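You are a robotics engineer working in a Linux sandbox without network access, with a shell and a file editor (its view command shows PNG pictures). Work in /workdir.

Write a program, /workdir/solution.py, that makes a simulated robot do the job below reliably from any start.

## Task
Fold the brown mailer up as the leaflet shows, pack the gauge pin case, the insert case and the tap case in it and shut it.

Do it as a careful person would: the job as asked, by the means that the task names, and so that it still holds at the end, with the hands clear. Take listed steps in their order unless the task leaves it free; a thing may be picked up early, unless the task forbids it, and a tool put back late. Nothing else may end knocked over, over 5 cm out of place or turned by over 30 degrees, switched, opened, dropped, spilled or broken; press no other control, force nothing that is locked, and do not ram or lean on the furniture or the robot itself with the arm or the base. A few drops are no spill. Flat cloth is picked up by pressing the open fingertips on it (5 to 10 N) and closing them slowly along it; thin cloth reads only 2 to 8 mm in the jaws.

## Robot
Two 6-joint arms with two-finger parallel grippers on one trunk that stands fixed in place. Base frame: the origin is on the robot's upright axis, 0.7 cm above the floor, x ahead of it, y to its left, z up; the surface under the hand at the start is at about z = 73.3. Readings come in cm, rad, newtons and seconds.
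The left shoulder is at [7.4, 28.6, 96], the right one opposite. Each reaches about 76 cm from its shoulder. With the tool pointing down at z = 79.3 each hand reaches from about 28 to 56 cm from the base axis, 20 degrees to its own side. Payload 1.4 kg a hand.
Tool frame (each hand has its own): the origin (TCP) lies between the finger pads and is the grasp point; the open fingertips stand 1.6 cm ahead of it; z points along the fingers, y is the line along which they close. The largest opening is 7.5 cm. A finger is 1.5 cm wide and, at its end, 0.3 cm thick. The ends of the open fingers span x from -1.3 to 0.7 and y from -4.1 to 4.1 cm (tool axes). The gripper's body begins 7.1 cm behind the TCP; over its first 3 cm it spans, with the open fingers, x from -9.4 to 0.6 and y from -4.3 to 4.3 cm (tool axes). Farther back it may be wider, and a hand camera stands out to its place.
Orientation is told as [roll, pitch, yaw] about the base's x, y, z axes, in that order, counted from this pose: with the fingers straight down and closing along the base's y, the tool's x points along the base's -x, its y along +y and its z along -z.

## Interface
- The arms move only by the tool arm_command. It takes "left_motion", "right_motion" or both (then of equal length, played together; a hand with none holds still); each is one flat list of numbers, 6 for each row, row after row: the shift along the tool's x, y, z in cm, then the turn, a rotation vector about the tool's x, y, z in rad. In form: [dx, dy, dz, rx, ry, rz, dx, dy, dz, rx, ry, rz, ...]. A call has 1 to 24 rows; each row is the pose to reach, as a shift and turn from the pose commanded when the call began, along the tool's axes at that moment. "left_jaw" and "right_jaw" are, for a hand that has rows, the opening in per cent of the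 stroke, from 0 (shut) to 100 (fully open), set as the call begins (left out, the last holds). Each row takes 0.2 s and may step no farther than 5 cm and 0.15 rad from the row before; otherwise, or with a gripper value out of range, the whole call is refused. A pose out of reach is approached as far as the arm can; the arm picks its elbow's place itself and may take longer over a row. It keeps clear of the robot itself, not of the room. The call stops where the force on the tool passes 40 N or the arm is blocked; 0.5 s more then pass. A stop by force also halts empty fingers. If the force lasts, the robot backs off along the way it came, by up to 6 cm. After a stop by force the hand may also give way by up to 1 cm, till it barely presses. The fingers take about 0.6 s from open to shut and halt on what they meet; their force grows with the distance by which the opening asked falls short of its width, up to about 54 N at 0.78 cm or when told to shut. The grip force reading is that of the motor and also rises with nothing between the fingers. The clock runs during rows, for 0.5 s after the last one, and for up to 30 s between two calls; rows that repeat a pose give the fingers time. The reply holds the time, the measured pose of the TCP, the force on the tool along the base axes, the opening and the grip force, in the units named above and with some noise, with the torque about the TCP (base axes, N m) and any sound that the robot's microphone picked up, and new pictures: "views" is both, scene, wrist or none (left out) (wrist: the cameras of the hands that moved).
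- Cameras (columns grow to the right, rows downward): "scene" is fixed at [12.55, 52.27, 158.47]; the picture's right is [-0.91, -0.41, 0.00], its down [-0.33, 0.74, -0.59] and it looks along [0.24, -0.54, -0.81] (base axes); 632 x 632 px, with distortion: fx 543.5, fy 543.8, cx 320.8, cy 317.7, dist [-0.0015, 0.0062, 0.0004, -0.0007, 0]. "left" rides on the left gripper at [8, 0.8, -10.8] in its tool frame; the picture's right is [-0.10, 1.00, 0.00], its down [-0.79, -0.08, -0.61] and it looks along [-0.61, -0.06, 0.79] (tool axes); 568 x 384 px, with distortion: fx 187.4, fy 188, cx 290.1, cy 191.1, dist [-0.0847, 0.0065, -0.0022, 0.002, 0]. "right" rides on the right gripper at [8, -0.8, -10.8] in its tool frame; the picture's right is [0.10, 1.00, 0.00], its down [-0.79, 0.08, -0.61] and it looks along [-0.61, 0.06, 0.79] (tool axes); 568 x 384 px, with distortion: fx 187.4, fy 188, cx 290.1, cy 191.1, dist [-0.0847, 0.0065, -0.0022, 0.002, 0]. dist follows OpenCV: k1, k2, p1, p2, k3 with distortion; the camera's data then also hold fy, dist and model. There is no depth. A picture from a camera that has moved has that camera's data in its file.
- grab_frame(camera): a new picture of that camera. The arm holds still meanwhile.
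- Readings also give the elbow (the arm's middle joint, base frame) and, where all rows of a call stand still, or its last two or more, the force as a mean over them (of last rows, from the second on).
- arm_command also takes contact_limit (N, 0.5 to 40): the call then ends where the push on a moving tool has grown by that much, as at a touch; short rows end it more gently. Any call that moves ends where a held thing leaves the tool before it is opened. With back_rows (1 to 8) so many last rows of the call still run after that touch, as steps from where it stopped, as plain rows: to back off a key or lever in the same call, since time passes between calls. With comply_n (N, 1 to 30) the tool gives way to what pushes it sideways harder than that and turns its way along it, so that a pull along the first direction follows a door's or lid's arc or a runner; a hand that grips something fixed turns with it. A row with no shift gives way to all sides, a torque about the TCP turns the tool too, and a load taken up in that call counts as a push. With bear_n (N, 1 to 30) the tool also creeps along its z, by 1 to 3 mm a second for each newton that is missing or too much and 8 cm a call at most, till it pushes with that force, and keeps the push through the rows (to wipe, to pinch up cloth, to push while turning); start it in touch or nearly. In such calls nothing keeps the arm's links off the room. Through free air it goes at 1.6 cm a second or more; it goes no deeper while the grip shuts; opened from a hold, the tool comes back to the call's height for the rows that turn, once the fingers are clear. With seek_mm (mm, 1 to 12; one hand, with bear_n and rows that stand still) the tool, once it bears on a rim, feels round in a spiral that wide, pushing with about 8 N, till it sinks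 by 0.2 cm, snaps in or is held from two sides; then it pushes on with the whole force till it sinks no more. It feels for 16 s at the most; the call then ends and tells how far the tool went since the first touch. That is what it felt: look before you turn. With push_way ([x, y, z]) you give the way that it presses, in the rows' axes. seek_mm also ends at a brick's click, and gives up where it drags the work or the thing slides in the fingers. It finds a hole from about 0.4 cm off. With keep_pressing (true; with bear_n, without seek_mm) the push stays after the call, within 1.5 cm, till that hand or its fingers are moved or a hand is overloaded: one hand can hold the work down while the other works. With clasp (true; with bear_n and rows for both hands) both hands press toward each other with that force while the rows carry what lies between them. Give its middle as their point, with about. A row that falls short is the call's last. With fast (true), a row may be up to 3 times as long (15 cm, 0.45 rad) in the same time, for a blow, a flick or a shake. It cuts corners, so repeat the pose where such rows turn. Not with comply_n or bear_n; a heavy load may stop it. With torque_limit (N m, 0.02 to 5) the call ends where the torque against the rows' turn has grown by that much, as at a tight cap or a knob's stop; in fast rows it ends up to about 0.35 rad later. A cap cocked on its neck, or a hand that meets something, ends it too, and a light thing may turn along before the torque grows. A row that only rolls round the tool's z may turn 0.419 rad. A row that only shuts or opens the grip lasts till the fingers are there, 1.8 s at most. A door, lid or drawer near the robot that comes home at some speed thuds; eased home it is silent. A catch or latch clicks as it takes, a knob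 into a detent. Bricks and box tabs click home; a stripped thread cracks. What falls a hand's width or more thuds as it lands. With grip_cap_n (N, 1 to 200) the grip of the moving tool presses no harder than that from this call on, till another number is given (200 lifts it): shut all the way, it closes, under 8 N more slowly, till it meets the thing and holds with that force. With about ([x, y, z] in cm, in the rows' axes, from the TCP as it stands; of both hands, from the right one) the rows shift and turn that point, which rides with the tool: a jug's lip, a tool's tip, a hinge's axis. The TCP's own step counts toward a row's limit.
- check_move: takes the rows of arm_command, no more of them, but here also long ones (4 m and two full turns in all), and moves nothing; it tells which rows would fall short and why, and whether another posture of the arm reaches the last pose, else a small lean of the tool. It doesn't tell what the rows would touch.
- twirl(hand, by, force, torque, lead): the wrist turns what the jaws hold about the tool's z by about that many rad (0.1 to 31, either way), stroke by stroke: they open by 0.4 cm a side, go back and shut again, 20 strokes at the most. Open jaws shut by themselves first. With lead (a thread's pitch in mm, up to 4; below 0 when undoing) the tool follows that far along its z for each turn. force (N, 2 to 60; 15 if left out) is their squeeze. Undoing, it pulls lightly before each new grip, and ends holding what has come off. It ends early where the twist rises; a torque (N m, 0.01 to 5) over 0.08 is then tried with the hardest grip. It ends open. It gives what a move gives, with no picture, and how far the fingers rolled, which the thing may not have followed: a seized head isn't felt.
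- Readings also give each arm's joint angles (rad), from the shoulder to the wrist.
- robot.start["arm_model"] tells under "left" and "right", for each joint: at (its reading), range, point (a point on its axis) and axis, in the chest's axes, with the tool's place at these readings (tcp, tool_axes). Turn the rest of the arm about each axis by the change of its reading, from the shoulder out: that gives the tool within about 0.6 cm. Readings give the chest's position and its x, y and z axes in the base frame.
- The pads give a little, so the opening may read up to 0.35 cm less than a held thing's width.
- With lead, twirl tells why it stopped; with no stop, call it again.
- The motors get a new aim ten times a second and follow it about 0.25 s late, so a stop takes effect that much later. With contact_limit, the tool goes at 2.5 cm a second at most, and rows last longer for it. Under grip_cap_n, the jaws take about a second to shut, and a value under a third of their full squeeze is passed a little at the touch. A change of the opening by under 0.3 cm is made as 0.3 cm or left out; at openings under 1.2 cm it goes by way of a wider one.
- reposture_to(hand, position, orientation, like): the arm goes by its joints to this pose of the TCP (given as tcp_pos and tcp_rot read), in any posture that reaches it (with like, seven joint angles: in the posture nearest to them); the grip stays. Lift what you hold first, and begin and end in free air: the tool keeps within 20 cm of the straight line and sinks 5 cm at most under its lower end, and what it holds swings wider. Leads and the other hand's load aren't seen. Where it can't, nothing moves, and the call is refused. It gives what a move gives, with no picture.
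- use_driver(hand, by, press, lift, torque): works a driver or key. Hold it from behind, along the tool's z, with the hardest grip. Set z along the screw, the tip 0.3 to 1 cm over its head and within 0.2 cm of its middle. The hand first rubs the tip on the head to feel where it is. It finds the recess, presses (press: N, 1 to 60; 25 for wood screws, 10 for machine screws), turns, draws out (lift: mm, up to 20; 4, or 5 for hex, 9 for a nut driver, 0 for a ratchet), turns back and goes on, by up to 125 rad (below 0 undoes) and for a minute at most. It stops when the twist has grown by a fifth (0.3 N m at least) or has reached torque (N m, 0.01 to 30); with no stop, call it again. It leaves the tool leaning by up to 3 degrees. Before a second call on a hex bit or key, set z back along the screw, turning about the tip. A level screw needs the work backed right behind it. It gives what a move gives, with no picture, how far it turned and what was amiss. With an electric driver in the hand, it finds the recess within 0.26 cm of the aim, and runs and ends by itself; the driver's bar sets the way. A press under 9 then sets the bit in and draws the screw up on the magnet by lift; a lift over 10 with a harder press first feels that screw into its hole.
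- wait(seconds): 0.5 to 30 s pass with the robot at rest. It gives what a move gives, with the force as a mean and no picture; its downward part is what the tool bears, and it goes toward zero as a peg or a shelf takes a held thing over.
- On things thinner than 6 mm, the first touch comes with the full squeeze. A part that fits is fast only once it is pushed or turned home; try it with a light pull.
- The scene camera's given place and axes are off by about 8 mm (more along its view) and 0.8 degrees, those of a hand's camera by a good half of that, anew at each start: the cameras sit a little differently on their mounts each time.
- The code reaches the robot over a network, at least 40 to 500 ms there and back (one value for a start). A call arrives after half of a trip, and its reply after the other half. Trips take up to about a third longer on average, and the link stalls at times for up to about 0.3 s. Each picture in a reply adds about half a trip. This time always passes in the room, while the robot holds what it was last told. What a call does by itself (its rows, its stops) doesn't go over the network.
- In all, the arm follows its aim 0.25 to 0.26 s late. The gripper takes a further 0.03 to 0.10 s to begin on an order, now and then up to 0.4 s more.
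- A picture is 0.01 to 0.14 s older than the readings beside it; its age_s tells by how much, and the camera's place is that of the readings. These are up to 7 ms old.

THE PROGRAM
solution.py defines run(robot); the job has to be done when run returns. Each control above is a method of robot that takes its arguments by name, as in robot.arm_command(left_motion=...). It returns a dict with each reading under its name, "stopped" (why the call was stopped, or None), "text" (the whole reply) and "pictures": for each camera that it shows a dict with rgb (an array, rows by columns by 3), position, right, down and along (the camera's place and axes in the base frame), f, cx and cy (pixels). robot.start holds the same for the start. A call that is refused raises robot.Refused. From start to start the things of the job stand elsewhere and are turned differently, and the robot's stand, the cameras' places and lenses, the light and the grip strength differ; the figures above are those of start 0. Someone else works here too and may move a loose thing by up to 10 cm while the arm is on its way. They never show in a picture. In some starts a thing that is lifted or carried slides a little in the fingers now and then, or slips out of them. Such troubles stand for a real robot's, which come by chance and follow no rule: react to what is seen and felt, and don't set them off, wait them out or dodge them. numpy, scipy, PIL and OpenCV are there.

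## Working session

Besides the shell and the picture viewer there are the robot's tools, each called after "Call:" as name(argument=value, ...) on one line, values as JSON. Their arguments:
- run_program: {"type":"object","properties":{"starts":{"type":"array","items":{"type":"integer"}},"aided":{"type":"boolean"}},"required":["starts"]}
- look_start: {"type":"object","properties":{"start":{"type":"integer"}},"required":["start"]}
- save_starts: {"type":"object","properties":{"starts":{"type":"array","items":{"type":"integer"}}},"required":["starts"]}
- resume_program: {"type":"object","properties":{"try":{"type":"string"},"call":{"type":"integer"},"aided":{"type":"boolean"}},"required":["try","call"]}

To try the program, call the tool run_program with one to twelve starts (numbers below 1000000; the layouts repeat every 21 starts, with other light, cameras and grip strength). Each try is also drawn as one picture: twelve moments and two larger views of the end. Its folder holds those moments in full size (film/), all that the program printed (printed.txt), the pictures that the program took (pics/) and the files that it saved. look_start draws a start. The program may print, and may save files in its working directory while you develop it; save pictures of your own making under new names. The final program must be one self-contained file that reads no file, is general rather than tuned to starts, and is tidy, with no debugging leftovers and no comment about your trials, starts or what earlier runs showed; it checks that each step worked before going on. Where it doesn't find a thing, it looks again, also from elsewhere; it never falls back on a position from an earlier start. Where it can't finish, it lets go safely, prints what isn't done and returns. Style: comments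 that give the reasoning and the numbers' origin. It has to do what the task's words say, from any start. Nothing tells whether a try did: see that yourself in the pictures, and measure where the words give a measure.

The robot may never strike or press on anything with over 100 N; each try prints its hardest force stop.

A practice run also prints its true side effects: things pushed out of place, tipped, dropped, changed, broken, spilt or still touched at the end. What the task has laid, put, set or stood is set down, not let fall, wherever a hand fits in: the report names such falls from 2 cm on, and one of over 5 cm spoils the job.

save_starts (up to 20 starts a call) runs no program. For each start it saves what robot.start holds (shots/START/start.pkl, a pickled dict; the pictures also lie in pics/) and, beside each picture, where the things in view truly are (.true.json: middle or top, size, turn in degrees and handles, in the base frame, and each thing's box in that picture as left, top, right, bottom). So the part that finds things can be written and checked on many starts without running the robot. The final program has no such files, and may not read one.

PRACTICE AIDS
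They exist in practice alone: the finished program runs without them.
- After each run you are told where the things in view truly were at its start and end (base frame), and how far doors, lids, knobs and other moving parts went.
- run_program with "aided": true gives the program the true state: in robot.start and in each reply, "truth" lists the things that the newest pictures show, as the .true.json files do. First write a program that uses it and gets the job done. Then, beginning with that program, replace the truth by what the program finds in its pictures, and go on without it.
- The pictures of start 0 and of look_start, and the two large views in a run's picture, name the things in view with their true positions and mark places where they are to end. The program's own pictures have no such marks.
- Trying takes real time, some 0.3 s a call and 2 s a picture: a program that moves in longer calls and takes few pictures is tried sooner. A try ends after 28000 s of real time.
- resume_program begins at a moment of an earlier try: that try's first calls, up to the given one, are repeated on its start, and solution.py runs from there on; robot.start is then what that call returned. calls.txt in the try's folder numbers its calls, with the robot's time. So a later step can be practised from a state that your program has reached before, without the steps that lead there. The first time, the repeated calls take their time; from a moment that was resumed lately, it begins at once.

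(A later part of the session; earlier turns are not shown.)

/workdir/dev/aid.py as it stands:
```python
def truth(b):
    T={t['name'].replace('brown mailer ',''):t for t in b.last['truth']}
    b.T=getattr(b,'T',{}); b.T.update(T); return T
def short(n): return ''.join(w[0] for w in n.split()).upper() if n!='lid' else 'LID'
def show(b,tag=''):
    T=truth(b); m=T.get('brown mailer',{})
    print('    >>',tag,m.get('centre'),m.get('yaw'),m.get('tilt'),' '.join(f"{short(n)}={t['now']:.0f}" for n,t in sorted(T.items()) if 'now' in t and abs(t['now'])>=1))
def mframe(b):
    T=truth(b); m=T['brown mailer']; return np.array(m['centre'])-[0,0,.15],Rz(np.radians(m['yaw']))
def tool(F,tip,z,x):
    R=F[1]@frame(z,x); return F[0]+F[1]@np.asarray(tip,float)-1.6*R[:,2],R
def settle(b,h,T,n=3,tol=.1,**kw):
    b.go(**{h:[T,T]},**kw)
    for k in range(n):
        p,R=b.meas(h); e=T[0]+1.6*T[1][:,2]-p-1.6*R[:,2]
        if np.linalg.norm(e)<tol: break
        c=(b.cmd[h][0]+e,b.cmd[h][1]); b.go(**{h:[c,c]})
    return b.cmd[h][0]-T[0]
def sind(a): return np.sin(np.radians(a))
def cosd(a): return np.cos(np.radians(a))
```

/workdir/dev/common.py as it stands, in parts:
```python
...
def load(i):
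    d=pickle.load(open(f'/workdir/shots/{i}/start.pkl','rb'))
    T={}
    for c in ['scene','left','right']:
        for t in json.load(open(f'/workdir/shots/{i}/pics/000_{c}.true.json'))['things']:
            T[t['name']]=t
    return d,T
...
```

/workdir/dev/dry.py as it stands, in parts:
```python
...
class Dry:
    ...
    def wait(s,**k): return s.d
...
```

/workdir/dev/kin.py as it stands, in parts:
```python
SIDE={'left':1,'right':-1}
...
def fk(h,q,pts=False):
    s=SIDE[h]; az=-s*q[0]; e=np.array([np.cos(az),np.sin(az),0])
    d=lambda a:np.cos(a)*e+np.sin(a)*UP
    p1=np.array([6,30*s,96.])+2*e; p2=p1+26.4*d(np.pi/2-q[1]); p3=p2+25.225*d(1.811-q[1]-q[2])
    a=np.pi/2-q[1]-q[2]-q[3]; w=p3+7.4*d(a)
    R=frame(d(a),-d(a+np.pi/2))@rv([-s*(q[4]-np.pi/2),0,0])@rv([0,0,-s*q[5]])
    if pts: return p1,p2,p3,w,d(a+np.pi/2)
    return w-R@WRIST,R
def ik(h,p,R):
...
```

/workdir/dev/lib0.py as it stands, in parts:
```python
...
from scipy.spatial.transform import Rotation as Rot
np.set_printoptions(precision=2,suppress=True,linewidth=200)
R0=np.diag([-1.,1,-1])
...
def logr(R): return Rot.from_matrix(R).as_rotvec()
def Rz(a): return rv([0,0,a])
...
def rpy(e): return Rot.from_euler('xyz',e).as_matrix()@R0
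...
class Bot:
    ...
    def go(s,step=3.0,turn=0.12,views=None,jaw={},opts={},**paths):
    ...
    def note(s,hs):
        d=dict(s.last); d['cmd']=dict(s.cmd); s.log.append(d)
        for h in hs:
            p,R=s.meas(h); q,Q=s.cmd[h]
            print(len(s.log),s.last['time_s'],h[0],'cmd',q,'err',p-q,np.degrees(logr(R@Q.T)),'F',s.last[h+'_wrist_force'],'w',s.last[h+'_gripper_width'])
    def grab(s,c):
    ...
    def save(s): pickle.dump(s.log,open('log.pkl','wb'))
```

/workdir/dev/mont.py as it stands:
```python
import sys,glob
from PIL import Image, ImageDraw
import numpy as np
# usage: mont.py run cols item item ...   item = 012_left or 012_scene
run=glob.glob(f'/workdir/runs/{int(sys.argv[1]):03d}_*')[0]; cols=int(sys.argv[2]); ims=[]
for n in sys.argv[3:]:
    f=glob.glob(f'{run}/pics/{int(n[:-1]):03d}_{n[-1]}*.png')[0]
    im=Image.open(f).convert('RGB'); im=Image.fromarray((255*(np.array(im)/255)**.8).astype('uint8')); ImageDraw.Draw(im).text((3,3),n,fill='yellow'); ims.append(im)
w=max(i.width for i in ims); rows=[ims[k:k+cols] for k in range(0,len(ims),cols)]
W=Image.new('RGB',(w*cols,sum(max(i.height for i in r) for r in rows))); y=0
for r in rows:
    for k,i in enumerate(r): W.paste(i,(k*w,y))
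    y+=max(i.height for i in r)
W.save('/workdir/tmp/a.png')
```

View /workdir/tmp/a.png

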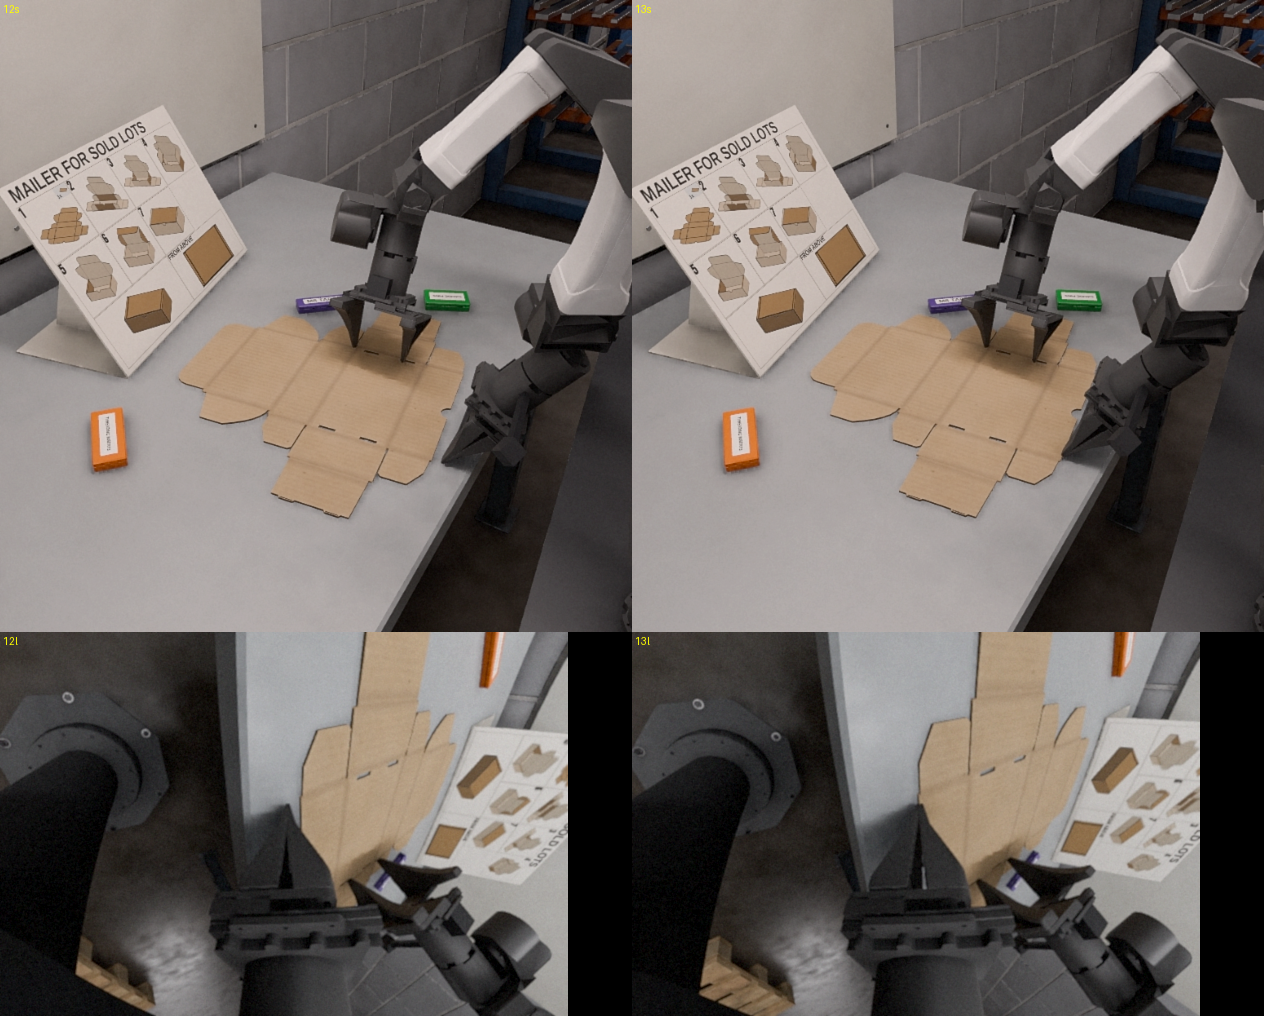

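```bash
cd /workdir/dev; cat >> kin.py <<'E'
def jac(h,q,off=(0,0,0)):
    p,R=fk(h,q); J=np.zeros((6,6)); off=np.asarray(off,float)
    for j in range(6):
        d=np.zeros(6); d[j]=1e-5; p2,R2=fk(h,q+d); J[:,j]=np.r_[(p2+R2@off-p-R@off)/100,logr(R2@R.T)]/1e-5
    return J
E
cat > t.py <<'E'
exec(open('lib0.py').read()); exec(open('kin.py').read())
L=pickle.load(open('../runs/006_start20/log.pkl','rb'))
A=[];B=[]
for i,d in enumerate(L[:11]):
  for h in SIDE:
    if h=='right' and i not in (0,6,7,8): continue
    q=ik(h,np.array(d[h+'_tcp_pos']),rpy(d[h+'_tcp_rot']))[0]; qc=ik(h,*d['cmd'][h])[0]
    tau=-jac(h,q).T@np.r_[d[h+'_wrist_force'],d[h+'_torque']]
    print(i+1,h[0],(qc-q)*1000,tau); A.append(qc-q); B.append(tau)
A=np.array(A);B=np.array(B)
for j in range(6): print(np.polyfit(A[:,j],B[:,j],1))
E
python3 t.py
```

```text
1 l [ 11.26  17.67 -29.37  -3.67  18.05  15.64] [ 0.42 -1.54 -2.9  -2.25 -0.1   0.34]
1 r [  2.86 -16.37  12.44  -8.07   0.05  -4.14] [-0.15  0.31  1.59  1.05  0.17 -0.05]
2 l [  8.8   21.28   4.95 -32.33  13.82  10.79] [0.15 0.74 0.43 0.04 0.01 0.04]
3 l [  6.44  44.51   8.83 -34.85   9.26  11.46] [ 0.11  1.91  0.52 -0.49 -0.11  0.14]
4 l [ 28.99  24.72  42.    38.56 -76.6   40.84] [ 1.3   4.07  4.02  1.76 -0.78  0.15]
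5 l [  6.57 -15.25 -17.1   28.1   -7.13  12.14] [ 0.08 -1.53 -0.8   0.08 -0.07  0.06]
6 l [  9.86 -26.79  19.26 -33.15  19.94 -29.71] [-0.67 -0.32  1.09  0.82  0.58 -0.04]
7 l [  9.58 -24.52  17.86 -16.25  15.86  -6.02] [-0.42  0.23  1.79  1.1   0.35  0.  ]
7 r [  8.56  22.82 -27.83   8.05 -18.   -31.68] [-0.34 -0.9  -2.13 -1.52  0.02 -0.31]
8 l [  9.58 -24.52  17.86 -16.25  15.86  -6.02] [-0.8   0.06  1.48  0.98  0.56 -0.06]
8 r [  6.55  15.6   14.48 -27.73 -12.23 -15.91] [ 0.57  0.81  0.54  0.1  -0.21  0.01]
9 l [  9.58 -24.52  17.86 -16.25  15.86  -6.02] [-0.44  0.51  2.1   1.2   0.33  0.04]
9 r [  5.46  74.28  18.66 -73.04  -9.57 -15.54] [ 0.88  5.02  1.31 -1.24  0.08 -0.25]
10 l [  9.9    8.08   6.75 -35.17  14.75   0.8 ] [ 0.22  0.63  0.55  0.13 -0.23  0.12]
11 l [ -1.    34.15   7.27 -42.08 -11.53   0.47] [-0.68  1.93  0.33 -0.35 -0.4   0.06]
[49.49 -0.42]
[40.25  0.44]
[85.44  0.01]
[10.49  0.28]
[10.67  0.02]
[6.23 0.03]
```

```bash
cd /workdir/dev; cat > mk.py <<'E'
# usage: mk.py exp.py [run call]  -> solution.py with the commanded poses of that moment embedded
import sys,glob,pickle,numpy as np
s=''.join(open(f).read() for f in ['lib0.py','kin.py','aid.py'])
if len(sys.argv)>2:
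    L=pickle.load(open(glob.glob(f'../runs/{int(sys.argv[2]):03d}_*')[0]+'/log.pkl','rb')); c=L[int(sys.argv[3])-1]['cmd']
    s+='CMD={'+','.join(f"'{h}':(np.array({c[h][0].tolist()}),np.array({c[h][1].tolist()}))" for h in c)+'}\n'
open('../solution.py','w').write(s+open(sys.argv[1]).read())
E
cat > e3.py <<'E'
def run(robot):
    b=Bot(robot); b.cmd=CMD
    try:
        F=(np.array([43.3,1.1,74.15]),Rz(np.radians(-85)))
        z=[0,sind(10),-cosd(10)]; x=[-1,0,0]
        b.go(left=tool(F,[-8,-11.9,1.5],z,x))
        b.go(left=tool(F,[-8,-11.9,-.9],z,x),step=.5,views='both'); show(b)
        b.go(left=tool(F,[-8,-10,-.7],z,x),step=.3,views='scene'); show(b,'pushed')
        b.go(left=tool(F,[-8,-9,0],z,x),step=.2,views='both'); show(b,'pushed')
        for a in (15,30,50,70,90):
            b.go(left=tool(F,[-8,-5.4-3.5*cosd(a),3.5*sind(a)],z,x),step=.3,views='scene'); show(b,a)
        z=[0,sind(25),-cosd(25)]
        for y in (-5,-8,-10,-3,-6,-9,-4,-1,-6,-9):
            b.go(left=tool(F,[-8,y,3 if y>-10 else 1.5],z,x),step=.5,views='scene'); show(b,y)
        b.last=robot.wait(seconds=20); b.go(left=b.cmd['left'],views='both'); show(b,'waited')
    finally: b.save()
E
python3 mk.py e3.py 6 10
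```

```text
(no output)
```

Call:
resume_program(try="006_start20", call=10, aided=true)

```text
start 20: the program ran to its end; ended at 78 s after 21 calls; force stops 0; side effects: lot mailer is still touched; picture: runs/007_start20/film.png
truly, at the start (base frame, cm): brown mailer middle [47.7, 3.8, 74.3], turned -89.0 degrees; gauge pin case middle [41.5, -27.0, 75.0], turned 24.0 degrees; brown mailer inside top [48.1, 3.8, 74.4], turned -89.0 degrees; insert case middle [68.5, 25.6, 74.9], turned 134.0 degrees; tap case middle [58.8, -16.6, 74.9], turned -140.0 degrees; brown mailer right front ear middle [39.8, -8.3, 74.3], turned to -0.0 degrees (shut 90.0, open 0.0); brown mailer right inner wall middle [48.1, -15.4, 74.3], turned to 0.0 degrees (shut 90.0, open 0.0); brown mailer right wall top middle [48.0, -12.2, 74.3], turned to 0.0 degrees (shut 90.0, open 0.0); brown mailer right outer wall middle [48.0, -8.9, 74.3], turned to -0.0 degrees (shut 90.0, open 0.0); brown mailer left front ear middle [39.2, 15.5, 74.3], turned to -0.0 degrees (shut 90.0, open 0.0); brown mailer front wall middle [39.4, 3.6, 74.3], turned to 0.0 degrees (shut 90.0, open 0.0); brown mailer right back ear middle [56.1, -7.9, 74.3], turned to 0.0 degrees (shut 90.0, open 0.0); brown mailer left outer wall middle [47.4, 16.5, 74.3], turned to -0.0 degrees (shut 90.0, open 0.0); brown mailer left wall top middle [47.3, 19.8, 74.3], turned to 0.0 degrees (shut 90.0, open 0.0); brown mailer left inner wall middle [47.2, 23.0, 74.3], turned to 0.0 degrees (shut 90.0, open 0.0); brown mailer back wall middle [56.0, 4.0, 74.3], turned to -0.0 degrees (shut 90.0, open 0.0)
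truly, at the end (base frame, cm): brown mailer middle [44.0, 1.3, 74.3], turned -88.0 degrees; gauge pin case middle [41.5, -27.0, 75.0], turned 24.0 degrees; brown mailer inside top [44.4, 1.3, 74.4], turned -88.0 degrees; insert case middle [68.5, 25.6, 74.9], turned 134.0 degrees; tap case middle [58.8, -16.6, 74.9], turned -140.0 degrees; brown mailer right outer wall middle [44.4, -11.5, 74.3], turned to 0.0 degrees (shut 90.0, open 0.0); brown mailer left front ear middle [35.5, 12.9, 74.3], turned to 0.0 degrees (shut 90.0, open 0.0); brown mailer right wall top middle [44.5, -14.7, 74.3], turned to -0.0 degrees (shut 90.0, open 0.0); brown mailer right back ear middle [52.5, -10.4, 74.3], turned to 0.0 degrees (shut 90.0, open 0.0); brown mailer front wall middle [35.7, 1.0, 74.3], turned to 0.0 degrees (shut 90.0, open 0.0); brown mailer right front ear middle [36.2, -10.8, 74.3], turned to 0.0 degrees (shut 90.0, open 0.0); brown mailer right inner wall middle [44.6, -17.9, 74.3], turned to -0.0 degrees (shut 90.0, open 0.0); brown mailer back wall middle [52.3, 1.5, 74.3], turned to -0.0 degrees (shut 90.0, open 0.0); brown mailer left outer wall middle [43.6, 14.0, 74.3], turned to -0.0 degrees (shut 90.0, open 0.0); brown mailer left wall top middle [43.5, 17.2, 74.3], turned to 0.0 degrees (shut 90.0, open 0.0); brown mailer right lid wing middle [60.8, -9.1, 74.3], turned to 0.0 degrees (shut 90.0, open 0.0)
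truly, parts that move: brown mailer right front ear turns from 90 (shut) to 0 (open) degrees: -0 at the start, -0 to -0 on the way, 0 at the end; brown mailer right inner wall turns from 90 (shut) to 0 (open) degrees: 0 at the start, 0 to 0 on the way, -0 at the end; brown mailer right wall top turns from 90 (shut) to 0 (open) degrees: 0 at the start, 0 to 0 on the way, -0 at the end; brown mailer right outer wall turns from 90 (shut) to 0 (open) degrees: -0 at the start, -0 to -0 on the way, 0 at the end; brown mailer left front ear turns from 90 (shut) to 0 (open) degrees: -0 at the start, -0 to -0 on the way, 0 at the end; brown mailer front wall turns from 90 (shut) to 0 (open) degrees: 0 at the start, 0 to 0 on the way, 0 at the end; brown mailer right back ear turns from 90 (shut) to 0 (open) degrees: 0 at the start, 0 to 0 on the way, 0 at the end; brown mailer left outer wall turns from 90 (shut) to 0 (open) degrees: -0 at the start, -0 to -0 on the way, -0 at the end
 err [-1.73 -0.13  0.9 ] [-0.04  2.33  0.21] F [-8.1, 2.0, 7.6] w 0.0
    >> pushed [43.3, 1.1, 74.3] -85.0 0 
4 27.2 l cmd [33.36  8.26 75.73] err [-1.47  0.2   0.25] [-0.04  2.39  0.32] F [-6.3, 4.0, 3.0] w 0.0
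    >> pushed [43.7, 1.2, 74.3] -87.0 0 
5 28.6 l cmd [33.58  8.28 76.63] err [-1.25  0.17 -0.44] [-0.06  1.98  0.32] F [-3.6, 1.6, -0.2] w 0.0
    >> 15 [44.0, 1.2, 74.3] -88.0 0 
6 30.1 l cmd [33.93  8.31 77.48] err [-0.77  0.06 -0.84] [0.02 1.01 0.2 ] F [-1.1, 0.1, -1.9] w 0.0
    >> 30 [44.0, 1.2, 74.3] -88.0 0 
7 31.7 l cmd [34.71  8.38 78.41] err [-0.98  0.2  -1.16] [0.51 1.34 0.32] F [-1.9, -1.1, -3.6] w 0.0
    >> 50 [44.0, 1.2, 74.3] -88.0 0 
8 33.3 l cmd [35.75  8.47 79.01] err [-0.85  0.26 -0.99] [0.47 1.17 0.32] F [-0.3, -1.1, -2.2] w 0.0
    >> 70 [44.0, 1.2, 74.3] -88.0 0 
9 35.0 l cmd [36.95  8.57 79.23] err [-0.49 -0.05 -0.35] [-0.25  0.18  0.32] F [-3.1, 1.6, -2.0] w 0.0
    >> 90 [44.0, 1.2, 74.3] -88.0 0 
10 36.2 l cmd [36.95  8.57 78.6 ] err [-0.7   0.53 -0.96] [ 1.47  3.24 -0.95] F [4.1, -3.9, -3.0] w 0.0
    >> -5 [44.0, 1.2, 74.3] -88.0 0 
11 38.2 l cmd [33.96  8.31 78.6 ] err [-0.08  0.33 -0.59] [ 0.97  1.53 -0.76] F [3.7, -3.7, -2.1] w 0.0
    >> -8 [44.0, 1.2, 74.3] -88.0 0 
12 40.1 l cmd [31.97  8.14 77.1 ] err [ 0.05 -0.08  0.01] [ 0.11  0.83 -0.77] F [1.7, -1.1, -0.1] w 0.0
    >> -10 [44.0, 1.2, 74.3] -88.0 0 
13 43.7 l cmd [38.94  8.75 78.6 ] err [-0.16 -0.21  0.54] [-0.58 -1.24  0.21] F [-5.7, 3.3, 1.3] w 0.0
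    >> -3 [44.0, 1.2, 74.3] -88.0 0 
14 45.7 l cmd [35.95  8.49 78.6 ] err [ 0.06  0.3  -0.73] [ 1.    1.08 -0.71] F [4.0, -2.9, -2.8] w 0.0
    >> -6 [44.0, 1.2, 74.3] -88.0 0 
15 47.5 l cmd [32.96  8.23 78.6 ] err [-0.09  0.13 -0.68] [ 0.81  1.35 -0.59] F [3.8, -3.7, -2.6] w 0.0
    >> -9 [44.0, 1.2, 74.3] -88.0 0 
16 50.2 l cmd [37.94  8.66 78.6 ] err [-0.19 -0.14  0.56] [-0.59 -1.07  0.44] F [-3.7, 4.1, 1.8] w 0.0
    >> -4 [44.0, 1.2, 74.3] -88.0 0 
17 52.2 l cmd [40.93  8.92 78.6 ] err [-0.13 -0.23  0.57] [-0.81 -1.26  0.38] F [-3.9, 3.4, 2.3] w 0.0
    >> -1 [44.0, 1.2, 74.3] -88.0 0 
18 55.0 l cmd [35.95  8.49 78.6 ] err [-0.03  0.23 -0.78] [ 0.85  1.58 -0.59] F [4.2, -3.5, -2.9] w 0.0
    >> -6 [44.0, 1.2, 74.3] -88.0 0 
19 56.9 l cmd [32.96  8.23 78.6 ] err [-0.01  0.23 -0.54] [ 0.75  1.34 -0.7 ] F [3.9, -3.9, -2.5] w 0.0
    >> -9 [44.0, 1.2, 74.3] -88.0 0 
20 78.3 l cmd [32.96  8.23 78.6 ] err [-0.    0.23 -0.51] [ 0.7   1.28 -0.48] F [4.0, -4.0, -2.5] w 0.0
    >> waited [44.0, 1.3, 74.3] -88.0 0
```

```bash
cd /workdir/dev; python3 - <<'E'
s=open('lib0.py').read()
s=s.replace("""print(len(s.log),s.last['time_s'],h[0],'cmd',q,'err',p-q,np.degrees(logr(R@Q.T)),'F',s.last[h+'_wrist_force'],'w',s.last[h+'_gripper_width'])""","""print(len(s.log),h[0],'tip',(p+1.6*R[:,2]).round(2),'err',(p-q).round(1),'F',s.last[h+'_wrist_force'],*[l for l in s.last['text'].split('\\n') if not l.startswith(('left','right','time','chest','stopped'))])""")
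s=s.replace("np.set_printoptions","import builtins\nOUT=open('out.txt','w')\ndef print(*a): builtins.print(*a,file=OUT,flush=True)\nnp.set_printoptions")
open('lib0.py','w').write(s)
E
cat > e3.py <<'E'
def run(robot):
    b=Bot(robot); b.cmd=CMD
    try:
        F=(np.array([43.3,1.1,74.15]),Rz(np.radians(-85)))
        zr=[-sind(30),0,-cosd(30)]
        b.go(right=[tool(F,[8,1,3],zr,[1,0,0])]*3)
        b.go(right=tool(F,[3,3.5,2],zr,[1,0,0]),jaw={'right':0})
        b.go(right=tool(F,[3,3.5,-3],zr,[1,0,0]),step=.7)
        z=[0,sind(15),-cosd(15)]; x=[-1,0,0]
        for push,step in ((3.5,.8),(5,1.5),(5,.3)):
            b.go(left=tool(F,[0,-12,2],z,x),views='scene'); F=mframe(b)
            b.go(left=tool(F,[0,-11.9,-.7],z,x),step=.5,views='both'); show(b)
            b.go(left=tool(F,[0,-11.2+push,-.4],z,x),step=.3,views='both'); show(b,'pushed')
            b.go(left=tool(F,[0,-11.2+push+1,4],z,x),step=step,views='both'); show(b,'lifted')
            if b.T['front wall']['now']>15: break
        z=[0,sind(30),-cosd(30)]
        for y in (-7,-5,-8,-10,-3,-6,-9,-4,-1,-6,-9):
            b.go(left=tool(F,[0,y,3 if y>-10 else 1.5],z,x),step=.5,views='scene'); show(b,y)
        b.last=robot.wait(seconds=20); b.go(left=b.cmd['left'],views='both'); show(b,'waited')
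    finally: b.save()
E
python3 mk.py e3.py 6 10
```

```text
(no output)
```

Call:
resume_program(try="006_start20", call=10, aided=true)

```text
start 20: the program ran to its end; ended at 98 s after 28 calls; force stops 1, the hardest at 40 N; side effects: lot mailer is still touched; picture: runs/008_start20/film.png
truly, at the start (base frame, cm): brown mailer middle [47.7, 3.8, 74.3], turned -89.0 degrees; gauge pin case middle [41.5, -27.0, 75.0], turned 24.0 degrees; brown mailer inside top [48.1, 3.8, 74.4], turned -89.0 degrees; insert case middle [68.5, 25.6, 74.9], turned 134.0 degrees; tap case middle [58.8, -16.6, 74.9], turned -140.0 degrees; brown mailer right front ear middle [39.8, -8.3, 74.3], turned to -0.0 degrees (shut 90.0, open 0.0); brown mailer right inner wall middle [48.1, -15.4, 74.3], turned to 0.0 degrees (shut 90.0, open 0.0); brown mailer right wall top middle [48.0, -12.2, 74.3], turned to 0.0 degrees (shut 90.0, open 0.0); brown mailer right outer wall middle [48.0, -8.9, 74.3], turned to -0.0 degrees (shut 90.0, open 0.0); brown mailer left front ear middle [39.2, 15.5, 74.3], turned to -0.0 degrees (shut 90.0, open 0.0); brown mailer front wall middle [39.4, 3.6, 74.3], turned to 0.0 degrees (shut 90.0, open 0.0); brown mailer right back ear middle [56.1, -7.9, 74.3], turned to 0.0 degrees (shut 90.0, open 0.0); brown mailer left outer wall middle [47.4, 16.5, 74.3], turned to -0.0 degrees (shut 90.0, open 0.0); brown mailer left wall top middle [47.3, 19.8, 74.3], turned to 0.0 degrees (shut 90.0, open 0.0); brown mailer left inner wall middle [47.2, 23.0, 74.3], turned to 0.0 degrees (shut 90.0, open 0.0); brown mailer back wall middle [56.0, 4.0, 74.3], turned to -0.0 degrees (shut 90.0, open 0.0)
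truly, at the end (base frame, cm): brown mailer middle [44.8, 2.0, 74.3], turned -87.0 degrees; gauge pin case middle [41.5, -27.0, 75.0], turned 24.0 degrees; brown mailer inside top [45.2, 2.0, 74.4], turned -87.0 degrees; insert case middle [68.5, 25.6, 74.9], turned 134.0 degrees; tap case middle [58.8, -16.6, 74.9], turned -140.0 degrees; brown mailer back wall middle [53.1, 2.4, 74.3], turned to 0.0 degrees (shut 90.0, open 0.0); brown mailer front wall middle [36.5, 1.6, 74.3], turned to -0.0 degrees (shut 90.0, open 0.0); brown mailer right back ear middle [53.6, -9.4, 74.3], turned to 0.0 degrees (shut 90.0, open 0.0); brown mailer right outer wall middle [45.5, -10.7, 74.3], turned to 0.0 degrees (shut 90.0, open 0.0); brown mailer right wall top middle [45.6, -14.0, 74.3], turned to -0.0 degrees (shut 90.0, open 0.0); brown mailer lid middle [61.2, 2.9, 74.3], turned to -0.0 degrees (shut 90.0, open 0.0); brown mailer left front ear middle [36.0, 13.4, 74.3], turned to 0.0 degrees (shut 90.0, open 0.0); brown mailer right front ear middle [37.3, -10.3, 74.3], turned to 0.0 degrees (shut 90.0, open 0.0); brown mailer right lid wing middle [61.8, -7.9, 74.3], turned to 0.0 degrees (shut 90.0, open 0.0); brown mailer right inner wall middle [45.8, -17.1, 74.3], turned to -0.0 degrees (shut 90.0, open 0.0); brown mailer left back ear middle [52.3, 14.3, 74.3], turned to 0.0 degrees (shut 90.0, open 0.0)
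truly, parts that move: brown mailer right front ear turns from 90 (shut) to 0 (open) degrees: -0 at the start, -0 to -0 on the way, 0 at the end; brown mailer right inner wall turns from 90 (shut) to 0 (open) degrees: 0 at the start, 0 to 0 on the way, -0 at the end; brown mailer right wall top turns from 90 (shut) to 0 (open) degrees: 0 at the start, 0 to 0 on the way, -0 at the end; brown mailer right outer wall turns from 90 (shut) to 0 (open) degrees: -0 at the start, -0 to -0 on the way, 0 at the end; brown mailer left front ear turns from 90 (shut) to 0 (open) degrees: -0 at the start, -0 to -0 on the way, 0 at the end; brown mailer front wall turns from 90 (shut) to 0 (open) degrees: 0 at the start, 0 to 0 on the way, -0 at the end; brown mailer right back ear turns from 90 (shut) to 0 (open) degrees: 0 at the start, 0 to 0 on the way, 0 at the end; brown mailer left outer wall turns from 90 (shut) to 0 (open) degrees: -0 at the start, -0 to -0 on the way, 0 at the end
```

```bash
cd /workdir; d=$(ls -d runs/* | tail -1); echo $d; cat $d/out.txt; ls $d/pics | grep png | tr '\n' ' '
```

```text
runs/008_start20
1 r tip [45.02 -6.79 76.24] err [ 0.   0.  -0.9] F [5.8, 3.6, -2.8]
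2 r tip [47.33 -1.74 76.89] err [ 0.3 -0.2  0.7] F [-5.8, -3.2, 1.1]
3 r tip [47.67 -1.36 74.61] err [0.6 0.2 3.4] F [-3.9, -3.9, 11.7]
4 l tip [31.81 -0.3  76.92] err [ 0.4 -0.3  0.8] F [-3.9, 3.9, 2.7]
5 l tip [31.5  -0.21 74.6 ] err [-0.1 -0.4  1.1] F [-1.9, 1.4, 5.2]
    >>  [43.4, 1.2, 74.3] -85.0 0 
6 l tip [33.74  0.   74.54] err [-1.9 -0.5  0.8] F [-7.9, 3.8, 4.9]
    >> pushed [44.0, 1.6, 74.3] -86.0 0 
7 l tip [35.49  0.87 75.53] err [-1.2  0.2 -2.6] F [-0.9, 0.7, -3.1]
    >> lifted [44.8, 2.0, 74.3] -87.0 0 
8 l tip [31.81  0.73 74.68] err [ 0.4  0.5 -1.5] F [4.2, -4.5, 0.2]
9 l tip [32.04  0.96 74.52] err [-0.9 -0.5  1.1] F [-3.0, -4.4, 14.0]
    >>  [44.8, 2.0, 74.3] -87.0 0 
10 l tip [32.44  1.22 74.33] err [-5.9 -0.5  0.6] F [-17.7, 2.5, 16.3]
    >> pushed [44.8, 2.0, 74.3] -87.0 0 
11 l tip [32.83  1.23 74.37] err [-6.5 -0.5 -3.7] F [-15.0, 0.7, 13.7]
    >> lifted [44.8, 2.0, 74.3] -87.0 0 
12 l tip [32.69  0.91 74.45] err [-0.2 -0.5 -1.7] F [-1.7, -1.9, 19.4]
13 l tip [32.62  1.01 74.12] err [-0.4 -0.4  0.6] F [-10.0, 5.0, 31.9]
    >>  [44.8, 2.0, 74.3] -87.0 0 
14 l tip [33.1   1.26 74.13] err [-5.3 -0.5  0.4] F [-17.4, 0.6, 32.9]
    >> pushed [44.8, 2.0, 74.3] -87.0 0 
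15 l tip [33.22  1.25 74.37] err [-6.1 -0.5 -3.7] F [-14.0, -1.2, 15.6]
    >> lifted [44.8, 2.0, 74.3] -87.0 0 
16 l tip [33.02  1.15 74.6 ] err [-4.6 -0.5 -2.5] F [-15.1, -3.0, 24.4]
    >> -7 [44.8, 2.0, 74.3] -87.0 0 
17 l tip [33.24  1.28 74.56] err [-6.4 -0.5 -2.5] F [-24.7, 2.6, 28.3]
    >> -5 [44.8, 2.0, 74.3] -87.0 0 
18 l tip [33.03  1.1  74.63] err [-3.7 -0.5 -2.5] F [-14.7, -2.7, 24.2]
    >> -8 [44.8, 2.0, 74.3] -87.0 0 
19 l tip [32.81  1.02 74.57] err [-2.  -0.5 -1.1] F [-13.5, 0.7, 25.1]
    >> -10 [44.8, 2.0, 74.3] -87.0 0 
20 l tip [33.45  0.95 75.  ] err [-8.2 -1.  -2.1] F [0.5, -1.5, 1.1] stops so far: 1, the hardest at 40 N
   STOP stopped in row 12 (left hand): the force on the tool passed its limit at 40 N (the readings are from after the stop); the commanded pose is now the measured one
    >> -3 [44.8, 2.0, 74.3] -87.0 0 
21 l tip [31.74  1.   74.87] err [-7.  -0.8 -2.2] F [4.4, -3.5, -1.0] stops so far: 1, the hardest at 40 N
    >> -6 [44.8, 2.0, 74.3] -87.0 0 
22 l tip [28.16  1.06 74.88] err [-7.6 -0.5 -2.2] F [3.9, -5.1, -2.4] stops so far: 1, the hardest at 40 N
    >> -9 [44.8, 2.0, 74.3] -87.0 0 
23 l tip [31.88  1.62 75.17] err [-8.8 -0.2 -1.9] F [-2.6, 4.2, 2.4] stops so far: 1, the hardest at 40 N
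    >> -4 [44.8, 2.0, 74.3] -87.0 0 
24 l tip [34.94  1.26 75.09] err [-8.7 -0.8 -2. ] F [-4.0, 5.0, 3.0] stops so far: 1, the hardest at 40 N
    >> -1 [44.8, 2.0, 74.3] -87.0 0 
25 l tip [31.41  1.   74.89] err [-7.3 -0.8 -2.2] F [3.6, -4.0, -2.5] stops so far: 1, the hardest at 40 N
    >> -6 [44.8, 2.0, 74.3] -87.0 0 
26 l tip [28.22  1.03 74.9 ] err [-7.5 -0.6 -2.2] F [2.6, -4.6, -2.4] stops so far: 1, the hardest at 40 N
    >> -9 [44.8, 2.0, 74.3] -87.0 0 
27 l tip [28.2   1.03 74.9 ] err [-7.5 -0.6 -2.2] F [3.5, -4.7, -1.5] stops so far: 1, the hardest at 40 N
    >> waited [44.8, 2.0, 74.3] -87.0 0 
020_scene.png 021_left.png 021_scene.png 022_left.png 022_scene.png 023_left.png 023_scene.png 024_scene.png 025_left.png 025_scene.png 026_left.png 026_scene.png 027_left.png 027_scene.png 028_scene.png 029_left.png 029_scene.png 030_left.png 030_scene.png 031_left.png 031_scene.png 032_scene.png 033_scene.png 034_scene.png 035_scene.png 036_scene.png 037_scene.png 038_scene.png 039_scene.png 040_scene.png 041_scene.png 042_scene.png 045_left.png 045_scene.png 
```

```bash
cd /workdir; python3 -c "
import pickle
L=pickle.load(open('runs/008_start20/log.pkl','rb'))
for i in (5,6,7,10): print(i+1,[l for l in L[i]['text'].split('\n') if not l.startswith(('chest'))])
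"; python3 dev/mont.py 8 3 22s 23s 27s 22l 23l 27l
```

```text
6 ['time_s: 31.7', 'left_tcp_pos: [33.39, -0.01, 76.1]', 'left_tcp_rot: [0.22, -0.009, -1.489]', 'left_wrist_force: [-7.9, 3.8, 4.9]', 'left_torque: [-0.02, -0.03, 0.08]', 'left_gripper_width: 0.0', 'left_grasp_force: 45.1', 'left_joint angles: [0.962, 0.794, 0.0, 1.641, 0.586, 1.756, -0.538]', 'left_elbow: [17.91, 12.9, 114.49]', 'right_tcp_pos: [48.3, -1.78, 75.97]', 'right_tcp_rot: [-0.05, -0.557, 1.679]', 'right_wrist_force: [-3.5, -2.4, 11.4]', 'right_torque: [-0.11, 0.02, -0.01]', 'right_gripper_width: 0.0', 'right_grasp_force: 45.6', 'right_joint angles: [0.503, 0.955, 0.0, 1.342, 0.559, 1.084, -1.089]', 'right_elbow: [26.6, -18.69, 111.31]', "left joints allow a turn about the tool's z of: [1.396, -0.349]"]
7 ['time_s: 33.4', 'left_tcp_pos: [35.12, 0.82, 77.09]', 'left_tcp_rot: [0.237, 0.012, -1.48]', 'left_wrist_force: [-0.9, 0.7, -3.1]', 'left_torque: [-0.1, 0.04, 0.04]', 'left_gripper_width: 0.0', 'left_grasp_force: 45.7', 'left_joint angles: [0.927, 0.794, 0.0, 1.604, 0.628, 1.778, -0.567]', 'left_elbow: [18.51, 13.3, 114.5]', 'left hand out of reach, approached as far as the arm can: row 5 (row 5: the arm would meet the other arm; short by 0.7 cm and 0.0 rad)', 'right_tcp_pos: [48.8, -1.47, 75.95]', 'right_tcp_rot: [-0.076, -0.567, 1.693]', 'right_wrist_force: [-2.9, -2.4, 8.4]', 'right_torque: [-0.01, 0.08, -0.02]', 'right_gripper_width: 0.0', 'right_grasp_force: 45.3', 'right_joint angles: [0.503, 0.958, 0.0, 1.342, 0.531, 1.082, -1.089]', 'right_elbow: [26.71, -18.6, 111.19]', "left joints allow a turn about the tool's z of: [1.396, 0.0]"]
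8 ['time_s: 34.5', 'left_tcp_pos: [31.39, 0.65, 76.22]', 'left_tcp_rot: [0.27, 0.031, -1.499]', 'left_wrist_force: [4.2, -4.5, 0.2]', 'left_torque: [0.03, 0.05, -0.08]', 'left_gripper_width: 0.0', 'left_grasp_force: 45.3', 'left_joint angles: [1.018, 0.757, 0.0, 1.726, 0.559, 1.824, -0.499]', 'left_elbow: [16.59, 12.9, 115.2]', 'right_tcp_pos: [48.8, -1.46, 75.95]', 'right_tcp_rot: [-0.076, -0.567, 1.693]', 'right_wrist_force: [-2.8, -3.4, 9.2]', 'right_torque: [0.03, 0.07, -0.02]', 'right_gripper_width: 0.0', 'right_grasp_force: 45.0', 'right_joint angles: [0.503, 0.958, 0.0, 1.342, 0.531, 1.082, -1.089]', 'right_elbow: [26.71, -18.6, 111.19]', "left joints allow a turn about the tool's z of: [1.571, -2.618]"]
11 ['time_s: 42.0', 'left_tcp_pos: [32.69, 1.2, 75.96]', 'left_tcp_rot: [0.091, 0.014, -1.541]', 'left_wrist_force: [-15.0, 0.7, 13.7]', 'left_torque: [0.01, 0.39, 0.05]', 'left_gripper_width: 0.0', 'left_grasp_force: 45.8', 'left_joint angles: [0.923, 0.805, 0.0, 1.618, 0.677, 1.653, -0.62]', 'left_elbow: [18.68, 13.19, 114.29]', 'left hand out of reach, approached as far as the arm can: row 1 (row 1: the arm would meet the other arm; short by 0.8 cm and 0.0 rad)', 'right_tcp_pos: [48.83, -1.46, 75.93]', 'right_tcp_rot: [-0.078, -0.567, 1.693]', 'right_wrist_force: [-4.3, -1.9, 8.2]', 'right_torque: [-0.02, 0.01, -0.02]', 'right_gripper_width: 0.0', 'right_grasp_force: 45.1', 'right_joint angles: [0.503, 0.958, 0.0, 1.342, 0.529, 1.082, -1.089]', 'right_elbow: [26.71, -18.6, 111.19]', "left joints allow a turn about the tool's z of: [1.396, 0.0]"]
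```

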